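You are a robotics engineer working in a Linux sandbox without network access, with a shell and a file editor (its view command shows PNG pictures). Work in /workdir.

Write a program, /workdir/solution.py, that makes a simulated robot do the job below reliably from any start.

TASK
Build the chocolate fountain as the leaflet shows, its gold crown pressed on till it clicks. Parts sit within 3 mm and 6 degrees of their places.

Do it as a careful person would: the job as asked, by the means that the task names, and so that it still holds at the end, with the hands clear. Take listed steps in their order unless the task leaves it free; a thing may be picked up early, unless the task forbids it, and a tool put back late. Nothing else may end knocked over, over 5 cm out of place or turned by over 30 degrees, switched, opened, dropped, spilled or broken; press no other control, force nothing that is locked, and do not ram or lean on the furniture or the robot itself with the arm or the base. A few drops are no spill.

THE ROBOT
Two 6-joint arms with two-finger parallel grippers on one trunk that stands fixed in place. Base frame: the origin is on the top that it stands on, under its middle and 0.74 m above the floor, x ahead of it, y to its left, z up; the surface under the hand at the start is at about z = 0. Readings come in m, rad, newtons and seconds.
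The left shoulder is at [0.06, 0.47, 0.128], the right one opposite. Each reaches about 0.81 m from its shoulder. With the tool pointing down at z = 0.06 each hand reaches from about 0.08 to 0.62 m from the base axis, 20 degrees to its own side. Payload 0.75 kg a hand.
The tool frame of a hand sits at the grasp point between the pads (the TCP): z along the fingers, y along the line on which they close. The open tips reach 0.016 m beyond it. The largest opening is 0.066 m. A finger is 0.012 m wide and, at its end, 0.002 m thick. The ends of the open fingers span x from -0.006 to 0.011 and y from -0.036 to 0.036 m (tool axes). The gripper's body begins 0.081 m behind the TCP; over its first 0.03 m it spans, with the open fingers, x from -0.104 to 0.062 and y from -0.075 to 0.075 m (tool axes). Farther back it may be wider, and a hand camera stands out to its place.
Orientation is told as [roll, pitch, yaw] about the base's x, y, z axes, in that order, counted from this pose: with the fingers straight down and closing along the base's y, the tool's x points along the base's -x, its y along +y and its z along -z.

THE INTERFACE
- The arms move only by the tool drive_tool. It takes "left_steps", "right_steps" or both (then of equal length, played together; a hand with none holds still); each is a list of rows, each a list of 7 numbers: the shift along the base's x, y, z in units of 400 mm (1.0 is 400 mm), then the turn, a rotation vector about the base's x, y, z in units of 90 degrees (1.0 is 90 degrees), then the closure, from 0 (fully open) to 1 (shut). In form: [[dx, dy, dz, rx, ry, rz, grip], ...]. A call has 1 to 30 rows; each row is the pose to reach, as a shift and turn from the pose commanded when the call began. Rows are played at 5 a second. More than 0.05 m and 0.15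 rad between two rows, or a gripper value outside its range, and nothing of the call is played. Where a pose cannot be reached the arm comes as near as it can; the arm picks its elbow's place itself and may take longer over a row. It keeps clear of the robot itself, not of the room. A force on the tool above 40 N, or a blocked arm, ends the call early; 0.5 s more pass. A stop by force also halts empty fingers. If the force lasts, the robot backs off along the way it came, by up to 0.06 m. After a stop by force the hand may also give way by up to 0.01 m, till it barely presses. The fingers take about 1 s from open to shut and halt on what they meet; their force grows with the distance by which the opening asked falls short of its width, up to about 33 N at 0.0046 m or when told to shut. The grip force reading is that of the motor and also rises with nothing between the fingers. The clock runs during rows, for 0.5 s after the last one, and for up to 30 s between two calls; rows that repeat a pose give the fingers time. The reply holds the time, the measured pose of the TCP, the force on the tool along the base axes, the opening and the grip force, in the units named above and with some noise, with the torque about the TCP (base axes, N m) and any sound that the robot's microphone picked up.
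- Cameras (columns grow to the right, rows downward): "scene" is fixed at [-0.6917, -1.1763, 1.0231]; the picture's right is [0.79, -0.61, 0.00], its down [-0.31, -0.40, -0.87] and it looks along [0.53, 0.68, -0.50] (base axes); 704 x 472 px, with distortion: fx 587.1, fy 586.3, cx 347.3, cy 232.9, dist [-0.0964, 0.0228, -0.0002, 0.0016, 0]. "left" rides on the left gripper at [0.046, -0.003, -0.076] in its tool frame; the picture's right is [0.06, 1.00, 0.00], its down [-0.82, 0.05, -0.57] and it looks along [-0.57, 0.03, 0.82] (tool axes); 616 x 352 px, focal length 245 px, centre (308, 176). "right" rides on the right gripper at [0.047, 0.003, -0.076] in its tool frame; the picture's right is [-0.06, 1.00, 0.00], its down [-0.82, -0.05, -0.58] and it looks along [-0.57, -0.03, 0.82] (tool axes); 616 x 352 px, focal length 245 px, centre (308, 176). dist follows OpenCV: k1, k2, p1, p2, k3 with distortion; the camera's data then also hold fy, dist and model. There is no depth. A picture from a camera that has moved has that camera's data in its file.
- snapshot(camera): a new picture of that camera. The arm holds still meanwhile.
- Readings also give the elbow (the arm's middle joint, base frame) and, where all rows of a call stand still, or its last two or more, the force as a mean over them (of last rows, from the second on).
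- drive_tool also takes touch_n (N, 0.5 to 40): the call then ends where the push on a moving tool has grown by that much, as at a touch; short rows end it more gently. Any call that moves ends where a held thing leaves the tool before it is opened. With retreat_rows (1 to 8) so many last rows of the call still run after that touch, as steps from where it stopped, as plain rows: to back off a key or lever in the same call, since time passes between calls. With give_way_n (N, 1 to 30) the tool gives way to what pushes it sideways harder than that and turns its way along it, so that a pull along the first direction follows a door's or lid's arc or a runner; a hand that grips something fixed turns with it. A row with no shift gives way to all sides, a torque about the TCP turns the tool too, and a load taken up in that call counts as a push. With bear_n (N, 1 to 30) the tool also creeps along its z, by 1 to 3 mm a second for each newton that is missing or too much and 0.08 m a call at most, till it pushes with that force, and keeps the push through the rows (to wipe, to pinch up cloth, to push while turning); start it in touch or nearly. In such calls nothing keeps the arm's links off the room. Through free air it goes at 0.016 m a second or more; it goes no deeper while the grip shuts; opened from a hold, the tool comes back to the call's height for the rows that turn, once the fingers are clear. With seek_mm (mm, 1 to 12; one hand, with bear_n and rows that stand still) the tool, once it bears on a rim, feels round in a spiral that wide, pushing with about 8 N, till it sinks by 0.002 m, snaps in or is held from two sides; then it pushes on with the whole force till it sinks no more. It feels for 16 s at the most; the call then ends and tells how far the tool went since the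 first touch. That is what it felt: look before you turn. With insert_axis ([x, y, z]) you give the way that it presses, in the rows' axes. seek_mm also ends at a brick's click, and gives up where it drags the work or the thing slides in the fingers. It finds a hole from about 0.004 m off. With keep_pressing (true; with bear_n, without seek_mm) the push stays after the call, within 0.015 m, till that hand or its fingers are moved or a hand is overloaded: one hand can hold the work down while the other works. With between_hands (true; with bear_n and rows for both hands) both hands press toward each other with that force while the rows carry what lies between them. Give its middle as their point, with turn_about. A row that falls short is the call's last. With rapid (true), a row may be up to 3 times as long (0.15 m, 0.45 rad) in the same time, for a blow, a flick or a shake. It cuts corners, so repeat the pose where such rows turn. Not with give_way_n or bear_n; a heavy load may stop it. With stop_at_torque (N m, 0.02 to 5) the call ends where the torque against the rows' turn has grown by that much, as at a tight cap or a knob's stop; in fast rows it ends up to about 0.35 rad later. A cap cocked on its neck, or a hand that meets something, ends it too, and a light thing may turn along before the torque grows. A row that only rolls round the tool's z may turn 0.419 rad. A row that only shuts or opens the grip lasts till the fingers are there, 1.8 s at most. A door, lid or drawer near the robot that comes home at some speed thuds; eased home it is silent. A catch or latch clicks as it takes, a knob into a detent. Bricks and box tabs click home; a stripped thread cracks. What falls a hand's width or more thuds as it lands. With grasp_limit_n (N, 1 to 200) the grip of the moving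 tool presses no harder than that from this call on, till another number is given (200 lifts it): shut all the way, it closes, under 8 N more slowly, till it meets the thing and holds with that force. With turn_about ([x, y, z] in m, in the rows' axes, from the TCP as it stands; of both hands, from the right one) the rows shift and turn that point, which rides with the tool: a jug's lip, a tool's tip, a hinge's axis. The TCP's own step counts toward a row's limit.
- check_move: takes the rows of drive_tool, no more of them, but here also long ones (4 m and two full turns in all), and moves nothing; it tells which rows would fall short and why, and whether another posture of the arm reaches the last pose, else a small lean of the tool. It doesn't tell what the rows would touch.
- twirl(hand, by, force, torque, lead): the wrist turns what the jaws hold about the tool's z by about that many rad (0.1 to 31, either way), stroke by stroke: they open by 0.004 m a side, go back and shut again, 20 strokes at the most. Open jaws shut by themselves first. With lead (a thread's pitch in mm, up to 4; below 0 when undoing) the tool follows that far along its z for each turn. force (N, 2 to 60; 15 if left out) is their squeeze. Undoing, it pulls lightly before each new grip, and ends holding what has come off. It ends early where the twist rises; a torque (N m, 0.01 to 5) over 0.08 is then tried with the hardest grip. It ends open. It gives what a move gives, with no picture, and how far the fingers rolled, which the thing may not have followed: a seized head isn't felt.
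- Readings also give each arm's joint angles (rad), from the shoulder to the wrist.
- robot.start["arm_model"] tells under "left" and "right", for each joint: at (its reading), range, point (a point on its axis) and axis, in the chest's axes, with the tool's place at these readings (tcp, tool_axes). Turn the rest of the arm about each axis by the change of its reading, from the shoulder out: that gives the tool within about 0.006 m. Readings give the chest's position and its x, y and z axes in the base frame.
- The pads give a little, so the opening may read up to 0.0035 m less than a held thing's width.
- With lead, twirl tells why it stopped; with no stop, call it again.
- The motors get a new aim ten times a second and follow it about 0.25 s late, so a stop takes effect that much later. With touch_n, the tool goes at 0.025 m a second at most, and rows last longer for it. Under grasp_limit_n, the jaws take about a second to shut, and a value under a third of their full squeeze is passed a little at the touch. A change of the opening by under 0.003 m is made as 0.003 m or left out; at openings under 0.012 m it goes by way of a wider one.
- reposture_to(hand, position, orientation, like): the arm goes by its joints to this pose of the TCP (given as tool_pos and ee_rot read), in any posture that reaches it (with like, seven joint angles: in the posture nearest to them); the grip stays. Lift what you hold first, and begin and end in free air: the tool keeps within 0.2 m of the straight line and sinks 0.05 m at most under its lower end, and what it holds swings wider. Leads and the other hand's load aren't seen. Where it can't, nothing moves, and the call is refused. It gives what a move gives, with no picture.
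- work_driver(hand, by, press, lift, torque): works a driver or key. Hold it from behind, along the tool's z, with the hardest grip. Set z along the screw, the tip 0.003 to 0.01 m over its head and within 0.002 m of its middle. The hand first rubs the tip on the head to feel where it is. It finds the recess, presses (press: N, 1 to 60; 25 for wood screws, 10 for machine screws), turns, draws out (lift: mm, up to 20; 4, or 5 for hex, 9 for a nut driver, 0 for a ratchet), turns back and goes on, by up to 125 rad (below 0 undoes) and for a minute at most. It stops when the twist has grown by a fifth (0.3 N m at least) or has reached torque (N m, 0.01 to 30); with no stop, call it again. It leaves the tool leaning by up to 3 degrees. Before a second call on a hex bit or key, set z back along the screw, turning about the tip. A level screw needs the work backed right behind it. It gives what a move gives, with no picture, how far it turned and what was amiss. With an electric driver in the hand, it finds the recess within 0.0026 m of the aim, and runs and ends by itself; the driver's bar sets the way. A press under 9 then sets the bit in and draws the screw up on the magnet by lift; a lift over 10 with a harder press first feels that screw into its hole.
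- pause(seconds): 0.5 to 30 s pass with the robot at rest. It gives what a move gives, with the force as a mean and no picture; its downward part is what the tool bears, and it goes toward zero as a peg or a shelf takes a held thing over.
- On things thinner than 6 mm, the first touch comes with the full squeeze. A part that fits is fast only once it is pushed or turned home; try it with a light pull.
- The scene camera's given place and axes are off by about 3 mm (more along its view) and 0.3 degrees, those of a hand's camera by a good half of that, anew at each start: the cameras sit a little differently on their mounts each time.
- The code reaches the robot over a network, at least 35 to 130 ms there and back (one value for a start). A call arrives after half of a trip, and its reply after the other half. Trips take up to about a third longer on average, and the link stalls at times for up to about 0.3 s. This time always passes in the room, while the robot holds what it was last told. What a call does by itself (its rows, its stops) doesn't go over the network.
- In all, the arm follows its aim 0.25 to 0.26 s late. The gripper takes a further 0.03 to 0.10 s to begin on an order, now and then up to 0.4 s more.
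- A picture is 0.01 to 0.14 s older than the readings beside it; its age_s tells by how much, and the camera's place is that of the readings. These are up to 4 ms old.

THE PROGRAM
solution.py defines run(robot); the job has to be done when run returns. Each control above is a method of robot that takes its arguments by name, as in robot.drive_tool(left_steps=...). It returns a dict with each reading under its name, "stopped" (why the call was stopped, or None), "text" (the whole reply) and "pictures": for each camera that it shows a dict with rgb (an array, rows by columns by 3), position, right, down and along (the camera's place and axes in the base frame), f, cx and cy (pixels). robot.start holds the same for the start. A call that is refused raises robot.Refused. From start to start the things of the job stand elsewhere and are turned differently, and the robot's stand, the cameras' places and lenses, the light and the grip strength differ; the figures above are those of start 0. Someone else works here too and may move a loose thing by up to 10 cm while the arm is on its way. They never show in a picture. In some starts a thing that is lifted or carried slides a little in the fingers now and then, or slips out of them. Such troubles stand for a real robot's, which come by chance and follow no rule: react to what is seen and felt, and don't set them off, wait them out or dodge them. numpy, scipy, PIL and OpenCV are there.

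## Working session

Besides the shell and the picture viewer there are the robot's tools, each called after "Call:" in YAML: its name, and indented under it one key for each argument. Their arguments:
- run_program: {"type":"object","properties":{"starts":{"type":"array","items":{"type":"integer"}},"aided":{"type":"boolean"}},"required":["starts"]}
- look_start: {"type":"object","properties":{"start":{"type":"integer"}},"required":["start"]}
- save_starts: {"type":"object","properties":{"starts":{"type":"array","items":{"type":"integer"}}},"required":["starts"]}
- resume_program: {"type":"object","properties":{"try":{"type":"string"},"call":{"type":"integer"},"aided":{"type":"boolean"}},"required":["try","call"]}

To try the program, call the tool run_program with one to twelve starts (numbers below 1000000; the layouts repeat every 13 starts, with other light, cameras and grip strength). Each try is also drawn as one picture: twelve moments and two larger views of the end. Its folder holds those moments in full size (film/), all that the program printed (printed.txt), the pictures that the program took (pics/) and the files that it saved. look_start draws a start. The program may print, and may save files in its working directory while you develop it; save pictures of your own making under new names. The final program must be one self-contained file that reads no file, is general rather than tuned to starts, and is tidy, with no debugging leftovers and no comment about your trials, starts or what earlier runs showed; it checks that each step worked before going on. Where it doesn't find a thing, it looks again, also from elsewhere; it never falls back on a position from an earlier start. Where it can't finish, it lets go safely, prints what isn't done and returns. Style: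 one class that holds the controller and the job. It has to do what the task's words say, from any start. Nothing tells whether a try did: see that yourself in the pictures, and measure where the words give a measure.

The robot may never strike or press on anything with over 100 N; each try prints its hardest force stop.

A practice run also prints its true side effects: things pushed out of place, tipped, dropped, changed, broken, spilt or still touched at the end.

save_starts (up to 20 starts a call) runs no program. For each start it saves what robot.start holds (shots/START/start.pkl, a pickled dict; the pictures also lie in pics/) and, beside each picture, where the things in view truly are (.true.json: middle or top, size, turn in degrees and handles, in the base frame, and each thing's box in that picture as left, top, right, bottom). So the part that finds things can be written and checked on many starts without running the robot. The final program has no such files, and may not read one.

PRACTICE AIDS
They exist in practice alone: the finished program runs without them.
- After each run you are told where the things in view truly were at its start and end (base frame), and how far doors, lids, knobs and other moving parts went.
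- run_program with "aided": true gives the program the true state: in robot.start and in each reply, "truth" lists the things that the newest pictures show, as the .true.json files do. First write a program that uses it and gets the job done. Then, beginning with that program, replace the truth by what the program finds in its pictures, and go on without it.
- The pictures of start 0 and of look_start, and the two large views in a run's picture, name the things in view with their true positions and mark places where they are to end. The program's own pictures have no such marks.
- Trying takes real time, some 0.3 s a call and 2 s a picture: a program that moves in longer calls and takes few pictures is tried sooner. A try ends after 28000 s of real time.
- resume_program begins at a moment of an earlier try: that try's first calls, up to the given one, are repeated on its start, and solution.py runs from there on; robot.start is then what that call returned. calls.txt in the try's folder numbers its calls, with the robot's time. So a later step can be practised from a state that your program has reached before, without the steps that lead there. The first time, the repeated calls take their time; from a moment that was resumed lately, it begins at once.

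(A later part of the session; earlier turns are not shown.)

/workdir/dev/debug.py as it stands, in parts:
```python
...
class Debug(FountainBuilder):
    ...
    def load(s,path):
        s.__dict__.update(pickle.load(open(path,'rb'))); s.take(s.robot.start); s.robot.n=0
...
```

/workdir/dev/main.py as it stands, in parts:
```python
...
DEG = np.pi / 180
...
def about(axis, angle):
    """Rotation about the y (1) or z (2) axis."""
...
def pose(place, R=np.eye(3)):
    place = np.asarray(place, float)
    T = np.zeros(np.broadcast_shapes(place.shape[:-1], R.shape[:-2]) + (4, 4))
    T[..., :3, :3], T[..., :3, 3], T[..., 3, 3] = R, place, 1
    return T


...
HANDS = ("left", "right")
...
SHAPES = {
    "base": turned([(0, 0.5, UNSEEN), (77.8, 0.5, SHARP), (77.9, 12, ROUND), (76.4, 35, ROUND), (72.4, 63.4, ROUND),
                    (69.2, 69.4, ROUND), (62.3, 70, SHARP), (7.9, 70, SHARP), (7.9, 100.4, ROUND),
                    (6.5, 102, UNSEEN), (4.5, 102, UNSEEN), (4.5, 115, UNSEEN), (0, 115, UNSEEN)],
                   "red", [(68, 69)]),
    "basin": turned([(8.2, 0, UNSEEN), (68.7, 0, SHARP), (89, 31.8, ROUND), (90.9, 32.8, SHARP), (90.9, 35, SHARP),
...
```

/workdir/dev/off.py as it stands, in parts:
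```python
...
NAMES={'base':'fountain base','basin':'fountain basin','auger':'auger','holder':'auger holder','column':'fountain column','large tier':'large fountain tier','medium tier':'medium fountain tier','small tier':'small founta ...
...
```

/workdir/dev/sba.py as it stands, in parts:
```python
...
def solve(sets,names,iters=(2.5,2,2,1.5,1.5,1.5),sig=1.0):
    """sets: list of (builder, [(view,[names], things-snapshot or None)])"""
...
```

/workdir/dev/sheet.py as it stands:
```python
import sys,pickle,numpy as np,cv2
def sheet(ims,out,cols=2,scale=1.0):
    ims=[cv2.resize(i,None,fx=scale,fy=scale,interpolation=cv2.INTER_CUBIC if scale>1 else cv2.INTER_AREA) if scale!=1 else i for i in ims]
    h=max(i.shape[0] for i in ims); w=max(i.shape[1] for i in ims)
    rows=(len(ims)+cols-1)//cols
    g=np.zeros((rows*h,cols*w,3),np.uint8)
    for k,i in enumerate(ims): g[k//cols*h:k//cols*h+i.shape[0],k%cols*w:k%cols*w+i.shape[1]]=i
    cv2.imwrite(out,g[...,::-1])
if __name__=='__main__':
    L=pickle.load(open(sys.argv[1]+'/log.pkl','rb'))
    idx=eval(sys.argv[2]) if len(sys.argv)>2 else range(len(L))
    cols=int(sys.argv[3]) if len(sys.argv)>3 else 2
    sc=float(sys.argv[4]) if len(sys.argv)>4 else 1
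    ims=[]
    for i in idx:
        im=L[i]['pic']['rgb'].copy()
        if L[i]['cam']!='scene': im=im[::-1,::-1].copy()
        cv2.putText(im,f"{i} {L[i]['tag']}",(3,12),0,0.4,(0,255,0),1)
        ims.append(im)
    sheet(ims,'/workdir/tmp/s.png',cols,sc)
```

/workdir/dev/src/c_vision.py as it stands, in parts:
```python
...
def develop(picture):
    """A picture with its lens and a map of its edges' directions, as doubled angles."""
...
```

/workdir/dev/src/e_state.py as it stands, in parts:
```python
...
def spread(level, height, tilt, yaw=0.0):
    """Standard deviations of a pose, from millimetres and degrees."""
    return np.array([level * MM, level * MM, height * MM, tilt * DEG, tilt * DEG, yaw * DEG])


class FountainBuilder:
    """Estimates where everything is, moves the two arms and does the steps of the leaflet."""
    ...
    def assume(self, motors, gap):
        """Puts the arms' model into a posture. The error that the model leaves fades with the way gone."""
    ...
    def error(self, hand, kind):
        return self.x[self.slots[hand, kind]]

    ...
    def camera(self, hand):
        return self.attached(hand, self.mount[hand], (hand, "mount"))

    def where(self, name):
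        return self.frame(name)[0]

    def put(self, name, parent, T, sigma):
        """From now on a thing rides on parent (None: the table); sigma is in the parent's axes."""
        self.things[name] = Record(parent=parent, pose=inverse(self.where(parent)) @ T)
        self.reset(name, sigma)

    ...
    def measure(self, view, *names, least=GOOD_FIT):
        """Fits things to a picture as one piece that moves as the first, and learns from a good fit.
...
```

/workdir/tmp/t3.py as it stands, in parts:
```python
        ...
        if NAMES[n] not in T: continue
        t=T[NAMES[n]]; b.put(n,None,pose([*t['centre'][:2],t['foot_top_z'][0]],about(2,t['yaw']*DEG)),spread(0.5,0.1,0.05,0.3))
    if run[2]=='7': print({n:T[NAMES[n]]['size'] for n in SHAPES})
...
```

Call:
run_program:
  starts: [0,2,3]
  aided: true

```text
start 0: the program ran to its end; ended at 55 s after 62 calls; force stops 0; side effects: none; picture: runs/012_start0/film.png
truly, at the start (base frame, m): fountain basin middle [0.345, 0.249, 0.018], turned -85.0 degrees; auger middle [0.189, 0.402, 0.093], turned -88.0 degrees; fountain column middle [0.132, 0.208, 0.078], turned 180.0 degrees; large fountain tier middle [0.279, -0.175, 0.017], turned -81.0 degrees; medium fountain tier middle [0.271, -0.334, 0.016], turned 89.0 degrees; small fountain tier middle [0.485, -0.17, 0.014], turned -71.0 degrees; auger guide middle [0.483, -0.284, 0.017], turned -136.0 degrees; fountain crown middle [0.2, 0.016, 0.013], turned 160.0 degrees; fountain base middle [0.375, 0.0, 0.058], turned -90.0 degrees; fountain leaflet middle [0.56, 0.327, 0.133], turned -91.0 degrees; auger holder middle [0.189, 0.402, 0.017], turned -88.0 degrees
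truly, at the end (base frame, m): fountain basin middle [0.345, 0.249, 0.018], turned -85.0 degrees; auger middle [0.189, 0.402, 0.093], turned -88.0 degrees; fountain column middle [0.132, 0.208, 0.078], turned 180.0 degrees; large fountain tier middle [0.279, -0.175, 0.017], turned -81.0 degrees; medium fountain tier middle [0.271, -0.334, 0.016], turned 89.0 degrees; small fountain tier middle [0.485, -0.17, 0.014], turned -71.0 degrees; auger guide middle [0.483, -0.284, 0.017], turned -136.0 degrees; fountain crown middle [0.2, 0.016, 0.013], turned 160.0 degrees; auger holder middle [0.189, 0.402, 0.017], turned -88.0 degrees; rose bush middle [0.265, 0.61, 0.033], turned -90.0 degrees; rose bush middle [0.33, 0.61, 0.033], turned -90.0 degrees; fountain leaflet middle [0.56, 0.327, 0.133], turned -91.0 degrees; podium middle [0.405, 0.61, 0.023], turned -90.0 degrees; parts holder middle [0.338, 0.67, 0.009], turned -90.0 degrees; purple racehorse middle [0.31, 0.715, 0.038], turned -90.0 degrees; red racehorse middle [0.36, 0.715, 0.038], turned -90.0 degrees
8 sur 0.1 [-0.2  0.3 -0.3] [0.1 0.1 0. ]
    fit 18 left holder+0 none
    fit 18 left column+0 none
    fit 23 right large tier+0 n187 sc 0.82 sur 1.1 [-0.4 -1.6 -2.4] [ 0.8 -0.6 -0.1]
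    fit 23 right medium tier+0 n194 sc 0.78 sur 0.3 [ 0.7  0.2 -1.8] [0.3 0.3 0.1]
    fit 25 right large tier+0 n177 sc 0.83 sur 0.5 [-0.1  0.8 -1.3] [ 0.1 -0.3 -0.1]
    fit 25 right medium tier+0 n177 sc 0.84 sur 0.1 [ 0.1  0.5 -0.2] [ 0. -0.  0.]
    fit 28 right medium tier+0 n180 sc 0.92 sur 0.2 [ 0.1 -1.2 -0.8] [-0.  -0.3 -0.2]
    fit 30 right medium tier+0 n190 sc 0.75 sur 0.3 [-0.5  0.   0. ] [ 0.1 -0.2 -0.2]
    fit 33 right large tier+0 n201 sc 0.90 sur 0.7 [ 0.4  0.1 -0.5] [0.6 0.2 0.1]
    fit 33 right medium tier+0 n208 sc 0.73 sur 0.7 [ 0.2  0.3 -0.8] [0.5 0.5 0.2]
    fit 35 right large tier+0 n202 sc 0.78 sur 1.2 [-0.8 -1.2 -0.2] [ 0.2 -0.  -0.3]
    fit 35 right medium tier+0 n27 sc 0.87 sur 0.5 [-0.2 -1.3  0.8] [ 0.1  0.1 -0.2]
    fit 35 right guide+0 n74 sc 0.83 sur 0.4 [-1.6 -1.5  6.1] [ 0.1 -0.2 -0.1]
    fit 35 right small tier+0 n154 sc 0.73 sur 0.4 [-1.2 -0.3  0.9] [-0.4 -0.3 -0.2]
    fit 37 right large tier+0 none
    fit 37 right medium tier+0 none
    fit 37 right guide+0 n83 sc 0.78 sur 0.2 [ 0.1 -2.   2.6] [0.1 0.1 0.2]
    fit 37 right small tier+0 n163 sc 0.78 sur 0.2 [ 0.1 -0.2 -0.6] [-0.2 -0.2 -0.3]
    fit 39 right base+0 n157 sc 0.89 sur 6.5 [1.4 1.1 1. ] [-0.5  1.   0.6]
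    fit 39 right large tier+0 n86 sc 0.75 sur 0.8 [-0.2 -0.4 -0.8] [-0.2 -0.4 -0.3]
    fit 39 right medium tier+0 none
    fit 39 right guide+0 n76 sc 0.79 sur 0.1 [-1.4 -1.5  3.6] [-0.  -0.1 -0.1]
    fit 39 right small tier+0 n165 sc 0.71 sur 0.2 [ 0.1  0.4 -0.9] [0.4 0.  0. ]
missing []
   base [369.6  -0.8   0. ] err [-5.4 -0.8 -0.5] tilt 0.0/0 yaw 0/-90.0
   large tier [ 274.  -176.9    0. ] err [-5.  -1.9  0. ] tilt 0.0/0 yaw 0/-81.0
   crown [194.1  15.3  -0. ] err [-5.9 -0.7 -0. ] tilt 0.0/0 yaw -0/160.0
   medium tier [ 267.3 -336.4    0. ] err [-3.7 -2.4 -0.5] tilt 0.0/0 yaw -0/89.0
   basin [339.9 248.8   0. ] err [-5.2 -0.3 -0.5] tilt 0.0/0 yaw -0/-85.0
   holder [184.  401.8   0. ] err [-5.  -0.2 -0.5] tilt 0.0/0 yaw -0/-88.0
   guide [ 479.7 -286.1   -0. ] err [-3.3 -2.1 -0. ] tilt 0.0/0 yaw -0/-136.0
   small tier [ 480.8 -171.6   -0. ] err [-4.2 -1.6 -0. ] tilt 0.0/0 yaw 0/-71.0
   column [126.9 207.4   0. ] err [-5.1 -0.7 -0.5] tilt 0.0/0 yaw 0/180.0
   leaflet [560. 325.] -2.0 [0.56, 0.327, 0.133] -91.0
MARK explored call 62 t=55.4
cpu 60.252426908

start 2: the program ran to its end; ended at 64 s after 68 calls; force stops 0; side effects: none; picture: runs/012_start2/film.png
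truly, at the start (base frame, m): fountain basin middle [0.17, 0.083, 0.018], turned 175.0 degrees; auger middle [0.175, 0.282, 0.093], turned -86.0 degrees; fountain column middle [0.358, 0.35, 0.078], turned -17.0 degrees; large fountain tier middle [0.246, -0.38, 0.017], turned -91.0 degrees; medium fountain tier middle [0.489, -0.549, 0.016], turned -26.0 degrees; small fountain tier middle [0.448, -0.329, 0.014], turned 139.0 degrees; auger guide middle [0.622, -0.156, 0.017], turned -85.0 degrees; fountain crown middle [0.154, -0.142, 0.013], turned -48.0 degrees; fountain base middle [0.375, -0.1, 0.058], turned -90.0 degrees; fountain leaflet middle [0.56, 0.221, 0.133], turned -90.0 degrees; auger holder middle [0.175, 0.282, 0.017], turned -86.0 degrees
truly, at the end (base frame, m): fountain basin middle [0.17, 0.083, 0.018], turned 175.0 degrees; fountain column middle [0.358, 0.35, 0.078], turned -17.0 degrees; large fountain tier middle [0.246, -0.38, 0.017], turned -91.0 degrees; medium fountain tier middle [0.489, -0.549, 0.016], turned -26.0 degrees; small fountain tier middle [0.448, -0.329, 0.014], turned 139.0 degrees; auger guide middle [0.622, -0.156, 0.017], turned -85.0 degrees; fountain crown middle [0.154, -0.142, 0.013], turned -48.0 degrees; rose bush middle [0.265, 0.51, 0.033], turned -90.0 degrees; rose bush middle [0.33, 0.51, 0.033], turned -90.0 degrees; podium middle [0.405, 0.51, 0.023], turned -90.0 degrees; auger holder middle [0.175, 0.282, 0.017], turned -86.0 degrees; blue racehorse middle [0.26, 0.615, 0.038], turned -90.0 degrees; purple racehorse middle [0.31, 0.615, 0.038], turned -90.0 degrees; parts holder middle [0.338, 0.57, 0.009], turned -90.0 degrees; red racehorse middle [0.36, 0.615, 0.038], turned -90.0 degrees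; yellow racehorse middle [0.41, 0.615, 0.038], turned -90.0 degrees
in+0 n139 sc 0.68 sur 0.8 [ 1.6  1.6 -2.5] [ 0.5 -0.1 -0.1]
    fit 21 left column+0 none
    fit 21 left holder+0 none
    fit 26 right large tier+0 n190 sc 0.80 sur 0.6 [-2.1 -1.5 -2. ] [ 0.1  0.4 -0.1]
    fit 26 right crown+0 n170 sc 0.76 sur 1.9 [ 0.1  2.  -3.3] [-1.9  0.3  0.1]
    fit 28 right large tier+0 n205 sc 0.82 sur 0.2 [0.  0.1 0.3] [0.3 0.1 0.1]
    fit 28 right crown+0 n155 sc 0.66 sur 2.2 [-0.1 -0.6  6.2] [-2.   0.3  0.1]
    fit 31 right large tier+0 n214 sc 0.85 sur 0.8 [ 0.1 -2.8 -1.6] [ 0.5 -0.4 -0.2]
    fit 33 right large tier+0 n136 sc 0.74 sur 1.1 [-0.5 -0.6 -0.6] [-0.4 -0.4 -0.4]
    fit 33 right small tier+0 n70 sc 0.81 sur 0.3 [-1.8 -0.1  1. ] [0.2 0.  0.1]
    fit 33 right medium tier+0 n182 sc 0.59 sur 0.4 [-2.1  1.   0.8] [0.1 0.  0.1]
    fit 36 right large tier+0 n239 sc 0.65 sur 2.0 [-1.1 -0.4  0.1] [0.2 0.6 0.2]
    fit 36 right small tier+0 n110 sc 0.58 sur 0.7 [-1.1 -0.5  0.3] [ 0.3 -0.3 -0.1]
    fit 36 right crown+0 n74 sc 0.70 sur 1.2 [-2.6  1.  -4.2] [-0.   1.4  1.1]
    fit 38 right base+0 n166 sc 0.83 sur 4.3 [1.2 0.1 0.4] [-0.4  0.9  0.5]
    fit 38 right large tier+0 none
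    fit 38 right small tier+0 n167 sc 0.68 sur 0.2 [ 0.  -0.7  1.2] [ 0.2 -0.2 -0.2]
    fit 38 right crown+0 none
    fit 40 right base+0 n89 sc 0.90 sur 1.0 [ 1.9 -1.7  3.1] [0.6 0.1 0.1]
    fit 40 right large tier+0 none
    fit 40 right small tier+0 none
    fit 40 right crown+0 none
    fit 40 right medium tier+0 none
    fit 42 right base+0 n269 sc 0.80 sur 2.9 [ 0.4 -0.3 -0.7] [-0.2  0.7  0.3]
    fit 42 right large tier+0 none
    fit 42 right small tier+0 n119 sc 0.73 sur 0.2 [ 0.5  0.1 -1.2] [-0.  0.  0.]
    fit 42 right crown+0 none
missing []
   base [ 397.2 -102.9    0. ] err [22.2 -2.9 -0.5] tilt 0.0/0 yaw 0/-90.0
   large tier [ 255.9 -378.3    0. ] err [9.9 1.8 0. ] tilt 0.0/0 yaw -0/-91.0
   small tier [ 460.8 -336.1    0. ] err [12.8 -7.1  0. ] tilt 0.0/0 yaw -0/139.0
   basin [182.8  69.5  -0. ] err [ 12.8 -13.5  -0.5] tilt 0.0/0 yaw 0/175.0
   column [358.2 346.4   0. ] err [ 0.2 -3.6 -0.5] tilt 0.0/0 yaw 0/-17.0
   crown [ 174.4 -135.1   -0. ] err [20.4  6.8 -0. ] tilt 0.0/0 yaw -0/-48.0
   medium tier [ 493.1 -557.9    0. ] err [ 4.1 -8.9 -0.5] tilt 0.0/0 yaw -0/-26.0
   guide [ 639.5 -168.     0. ] err [ 17.5 -12.    0. ] tilt 0.0/0 yaw 0/-85.0
   holder [178.7 269.5  -0. ] err [  3.7 -12.5  -0.5] tilt 0.0/0 yaw 0/-86.0
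   leaflet [575. 220.] 4.0 [0.56, 0.221, 0.133] -90.0
MARK explored call 68 t=64.3
cpu 60.472025357

start 3: the program ran to its end; ended at 62 s after 67 calls; force stops 0; side effects: none; picture: runs/012_start3/film.png
truly, at the start (base frame, m): fountain basin middle [0.292, 0.222, 0.018], turned 93.0 degrees; auger middle [0.123, 0.263, 0.093], turned -81.0 degrees; fountain column middle [0.375, 0.506, 0.078], turned -112.0 degrees; large fountain tier middle [0.229, -0.192, 0.017], turned -88.0 degrees; medium fountain tier middle [0.221, -0.379, 0.016], turned 48.0 degrees; small fountain tier middle [0.387, -0.177, 0.014], turned 56.0 degrees; auger guide middle [0.518, -0.28, 0.017], turned -113.0 degrees; fountain crown middle [0.482, -0.403, 0.013], turned 120.0 degrees; fountain base middle [0.275, 0.0, 0.058], turned -90.0 degrees; fountain leaflet middle [0.533, 0.239, 0.133], turned -88.0 degrees; auger holder middle [0.123, 0.263, 0.017], turned -81.0 degrees
truly, at the end (base frame, m): fountain basin middle [0.292, 0.222, 0.018], turned 93.0 degrees; auger middle [0.123, 0.263, 0.093], turned -81.0 degrees; fountain column middle [0.375, 0.506, 0.078], turned -112.0 degrees; large fountain tier middle [0.229, -0.192, 0.017], turned -88.0 degrees; medium fountain tier middle [0.221, -0.379, 0.016], turned 48.0 degrees; small fountain tier middle [0.387, -0.177, 0.014], turned 56.0 degrees; auger guide middle [0.518, -0.28, 0.017], turned -113.0 degrees; fountain crown middle [0.482, -0.403, 0.013], turned 120.0 degrees; rose bush middle [0.23, 0.61, 0.033], turned -90.0 degrees; podium middle [0.305, 0.61, 0.023], turned -90.0 degrees; rose bush middle [0.165, 0.61, 0.033], turned -90.0 degrees; auger holder middle [0.123,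 0.263, 0.017], turned -81.0 degrees; fountain leaflet middle [0.533, 0.239, 0.133], turned -88.0 degrees; parts holder middle [0.238, 0.67, 0.009], turned -90.0 degrees; red racehorse middle [0.26, 0.715, 0.038], turned -90.0 degrees; yellow racehorse middle [0.31, 0.715, 0.038], turned -90.0 degrees
27 right medium tier+0 n197 sc 0.75 sur 1.1 [ 1.1  1.6 -0.2] [0.2 0.1 0.1]
    fit 27 right large tier+0 n211 sc 0.82 sur 0.7 [ 0.8  0.9 -0.4] [-0.1 -0.1 -0.1]
    fit 30 right medium tier+0 n190 sc 0.80 sur 1.6 [ 3.5 -3.5 -3.3] [ 0.5  0.1 -0. ]
    fit 32 right medium tier+0 n94 sc 0.80 sur 2.7 [-0.9 -0.7 -1.2] [-1.3 -0.  -0.4]
    fit 32 right crown+0 n156 sc 0.50 sur 0.8 [-1.   2.2  4.6] [-0.5 -0.1  0. ]
    fit 34 right small tier+0 n149 sc 0.65 sur 0.3 [-2.1 -0.   1. ] [-0.2 -0.   0.2]
    fit 34 right medium tier+0 n206 sc 0.67 sur 1.7 [-0.7  0.2 -0.7] [-0.5  0.7  0.2]
    fit 34 right large tier+0 n142 sc 0.90 sur 0.6 [-0.8  0.4 -0.7] [0.3 0.  0.1]
    fit 36 right small tier+0 n156 sc 0.84 sur 2.5 [ 0.6 -2.1 -1. ] [0.6 0.  0. ]
    fit 36 right medium tier+0 none
    fit 36 right large tier+0 n100 sc 0.78 sur 2.8 [-0.8 -0.9 -2.2] [-0.3 -0.1 -0.2]
    fit 36 right crown+0 n146 sc 0.47 sur 0.3 [-2.   0.4  1.2] [-0.2 -0.1 -0.1]
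    fit 36 right guide+0 n74 sc 0.74 sur 1.2 [-2.6  0.4 12.6] [0.2 0.2 0.1]
    fit 38 right small tier+0 none
    fit 38 right medium tier+0 none
    fit 38 right large tier+0 none
    fit 38 right crown+0 n82 sc 0.60 sur 0.6 [-2.1 -0.5 -0.2] [-0.9  0.  -0.1]
    fit 38 right guide+0 n77 sc 0.69 sur 1.1 [ 0.2 -3.8  5.4] [0.  0.1 0.2]
    fit 40 right base+0 n199 sc 0.75 sur 2.3 [1.7 0.6 0.5] [-0.2  0.5  0.3]
    fit 40 right small tier+0 n174 sc 0.71 sur 0.9 [-0.4 -0.3  0.1] [ 0.9 -0.2 -0.1]
    fit 40 right medium tier+0 none
    fit 40 right large tier+0 none
    fit 40 right crown+0 n104 sc 0.56 sur 0.5 [-0.6  0.6  0. ] [-0.5 -0.  -0.3]
    fit 40 right guide+0 n74 sc 0.70 sur 1.0 [-4.  -2.8  9.4] [ 0.2 -0.1 -0. ]
missing []
   base [245.8  -1.3   0. ] err [-29.2  -1.3  -0.5] tilt 0.0/0 yaw 0/-90.0
   basin [277.4 219.7   0. ] err [-14.6  -2.3  -0.5] tilt 0.1/0 yaw 0/93.0
   small tier [ 369.1 -171.5   -0. ] err [-17.9   5.5  -0. ] tilt 0.0/0 yaw -0/56.0
   medium tier [ 215.  -383.4    0. ] err [-6.  -4.4 -0.5] tilt 0.0/0 yaw -0/48.0
   large tier [ 211.6 -194.8    0. ] err [-17.4  -2.8   0. ] tilt 0.0/0 yaw -0/-88.0
   crown [ 477.6 -392.4    0. ] err [-4.4 10.6  0. ] tilt 0.0/0 yaw -0/120.0
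   guide [ 505.9 -266.6   -0. ] err [-12.1  13.4  -0. ] tilt 0.0/0 yaw 0/-113.0
   column [378.7 498.    0. ] err [ 3.7 -8.  -0.5] tilt 0.0/0 yaw -0/-112.0
   holder [111.5 271.2  -0. ] err [-11.5   8.2  -0.5] tilt 0.0/0 yaw -0/-81.0
   leaflet [520. 220.] -2.0 [0.533, 0.239, 0.133] -88.0
MARK explored call 67 t=61.9
cpu 59.549324523
```

```bash
cd /workdir; cat >> dev/off.py <<'E'
import glob
def loadrun(run):
    d=glob.glob(f'/workdir/runs/{run}*')[0]; V=pickle.load(open(d+'/views.pkl','rb')); out=[]
    for r in V:
        v=develop({**r['pic'],'rgb':np.load(f"{d}/v/{r['n']}.npy")}); v.hand,v.motors,v.gap,v.n,v.state,v.truth=r['hand'],r['motors'],r['gap'],r['n'],r['state'],r['truth']; out.append(v)
    return out
def builder(state):
    b=FountainBuilder.__new__(FountainBuilder); b.__dict__.update(pickle.loads(state)); return b
E
cat > tmp/t4.py <<'E'
import sys; sys.path.insert(0,'dev')
from sba import *
for run in ('012_start0','012_start2','012_start3'):
    V=loadrun(run); b=builder(V[0].state); T=V[-1].truth
    for n in SHAPES:
        if NAMES[n] not in T: continue
        t=T[NAMES[n]]; b.put(n,None,pose([*t['centre'][:2],t['foot_top_z'][0]],about(2,t['yaw']*DEG)),spread(0.4,0.1,0.05,0.3))
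    P0=b.P.copy(); W=[]
    for v in V[16:]: b.measure(v,'base',least=0.55)
    for v in V:
        b.assume(v.motors,v.gap); cam=b.camera(v.hand)[0][:3,3]; ns=[m for m in b.things if m!='auger' and np.linalg.norm(b.where(m)[:3,3]-cam)<0.48]
        for m in ns: b.measure(v,m,least=0.55)
        W.append((v,ns))
    solve([(b,W,P0)],['holder'],(2,2,1.5,1.5))
    print(np.std([v.dr for v in V if hasattr(v,'dr')],0)*1e3)
    for h in HANDS: print(*[b.error(h,k)*1e3 for k in ('offset','sag','stand','mount')])
    b2=builder(open(glob.glob(f'runs/{run}/state*')[0],'rb').read())
    for h in HANDS: print(' online',*[b2.error(h,k)*1e3 for k in ('offset','sag','stand','mount')])
E
python3 tmp/t4.py | grep -v "^{\|^holder"; grep -h "fit.*base" runs/012_start3/printed.txt | head -14
```

```text
[0.07 0.06 0.03 0.23 0.21 0.2 ]
[-2.84  2.54  9.28 10.24 16.58 38.69] [ 0.14 -1.55 -1.76  0.68] [ 4.17  1.23 -0.14 -1.35 -4.01] [ 0.02  0.75  0.52 -2.78  1.47 -0.28]
[ -8.92   7.03  -2.6   23.49   8.43 -22.57] [-0.3   0.64 -3.09 -1.33] [ 2.14 -1.2  -0.65  2.41 -5.5 ] [ 0.53 -1.17  0.45 -1.84  0.12  0.25]
 online [-0.73  1.46 12.56 10.12 16.98 38.96] [ 0.11 -2.57 -1.78  1.56] [-0.44  0.98 -0.08  0.56 -2.92] [-0.23  0.53 -0.02 -3.22  2.32 -0.21]
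 online [ -4.2   -1.45  12.05  23.61   3.64 -21.66] [-0.28 -1.52 -1.2   3.12] [-1.16 -4.1   2.   -3.63 -2.29] [-0.03 -0.52  0.44 -0.23  2.2   0.09]
[0.07 0.08 0.04 0.3  0.21 0.2 ]
[-13.22  -3.89  23.09  44.87  28.61  -8.75] [-0.15 -3.11  1.73  2.46] [ 7.91  3.37  1.98  1.12 -0.66] [-0.57  0.33 -0.79 -0.69  1.76 -0.11]
[-13.42   7.31   1.11  40.43 -30.54  12.18] [-0.43 -0.26  3.37 -0.03] [-5.93 -2.14  0.47  1.05 -5.16] [-1.31  0.73 -0.16 -1.    0.04 -0.16]
 online [-62.66  -1.04  21.72  44.36  28.38  -9.38] [-0.37 -2.77  7.66  2.52] [  1.99 -14.84   3.44   0.98  -0.52] [-0.79  0.3  -0.34 -0.43  1.71 -0.04]
 online [-57.11   1.13  10.92  41.03 -35.23  12.28] [-0.5  -1.2   4.29  0.97] [ 0.41  8.95  3.3  -4.71 -1.3 ] [-1.62  0.94 -0.26  0.3   1.22 -0.28]
[0.1  0.08 0.04 0.22 0.29 0.25]
[-1.61  2.18 -7.99  6.02 12.87 64.96] [-0.22 -1.19  3.39 -0.73] [-0.97  0.94 -2.14 -0.52  2.45] [ 0.16 -2.9  -0.64  0.9  -0.62  0.53]
[  1.64   5.88 -12.67  -3.75  12.79  11.32] [-0.59 -1.13 -0.86 -4.59] [-1.75 -0.82 -2.16 -2.28  4.59] [-0.54  1.07  0.68 -0.99 -0.56 -0.22]
 online [63.04 -1.8   9.16  5.78  4.56 64.65] [ 0.04 -3.17  3.79  4.13] [ 0.71 12.52  1.62  1.76  3.15] [-0.47 -2.53 -0.4   1.6   1.92  0.33]
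 online [60.65 -0.1  -0.06 -3.4   8.1  10.72] [-0.28 -2.93  4.97  1.44] [ -2.45 -14.1    0.68  -7.43   4.67] [-1.43  1.16  0.47 -1.14  2.01 -0.25]
    fit 44 right base+0 n337 sc 0.78 sur 0.7 [-21.8   4.2   8.3] [-1.  -3.4  2.2]
    fit 46 right base+0 n330 sc 0.79 sur 3.0 [ 2.6  6.  -0.2] [-1.5  1.  -0.7]
    fit 48 right base+0 n352 sc 0.87 sur 2.4 [ 0.2 -1.7 -1.5] [-0.  -1.1  0.2]
    fit 51 right base+0 n260 sc 0.69 sur 3.3 [ 0.7 -1.  -2.9] [ 1.   0.1 -0.6]
    fit 57 left base+0 n323 sc 0.82 sur 1.3 [21.7 10.6 20. ] [-1.   3.4  0. ]
    fit 59 left base+0 n357 sc 0.86 sur 5.0 [ 6.9  1.8 -0.6] [ 1.6 -0.4  0.9]
    fit 62 left base+0 n339 sc 0.83 sur 1.5 [-0.3  2.8 -0.4] [-0.6 -0.4  0.4]
    fit 65 left base+0 n259 sc 0.75 sur 2.7 [-1.4 -1.7 -0.5] [ 0.5 -0.4  0.8]
    fit 20 left base+0 n224 sc 0.86 sur 1.0 [-0.7 -0.4  0.4] [ 0.1 -0.4 -0.3]
    fit 40 right base+0 n199 sc 0.75 sur 2.3 [1.7 0.6 0.5] [-0.2  0.5  0.3]
```

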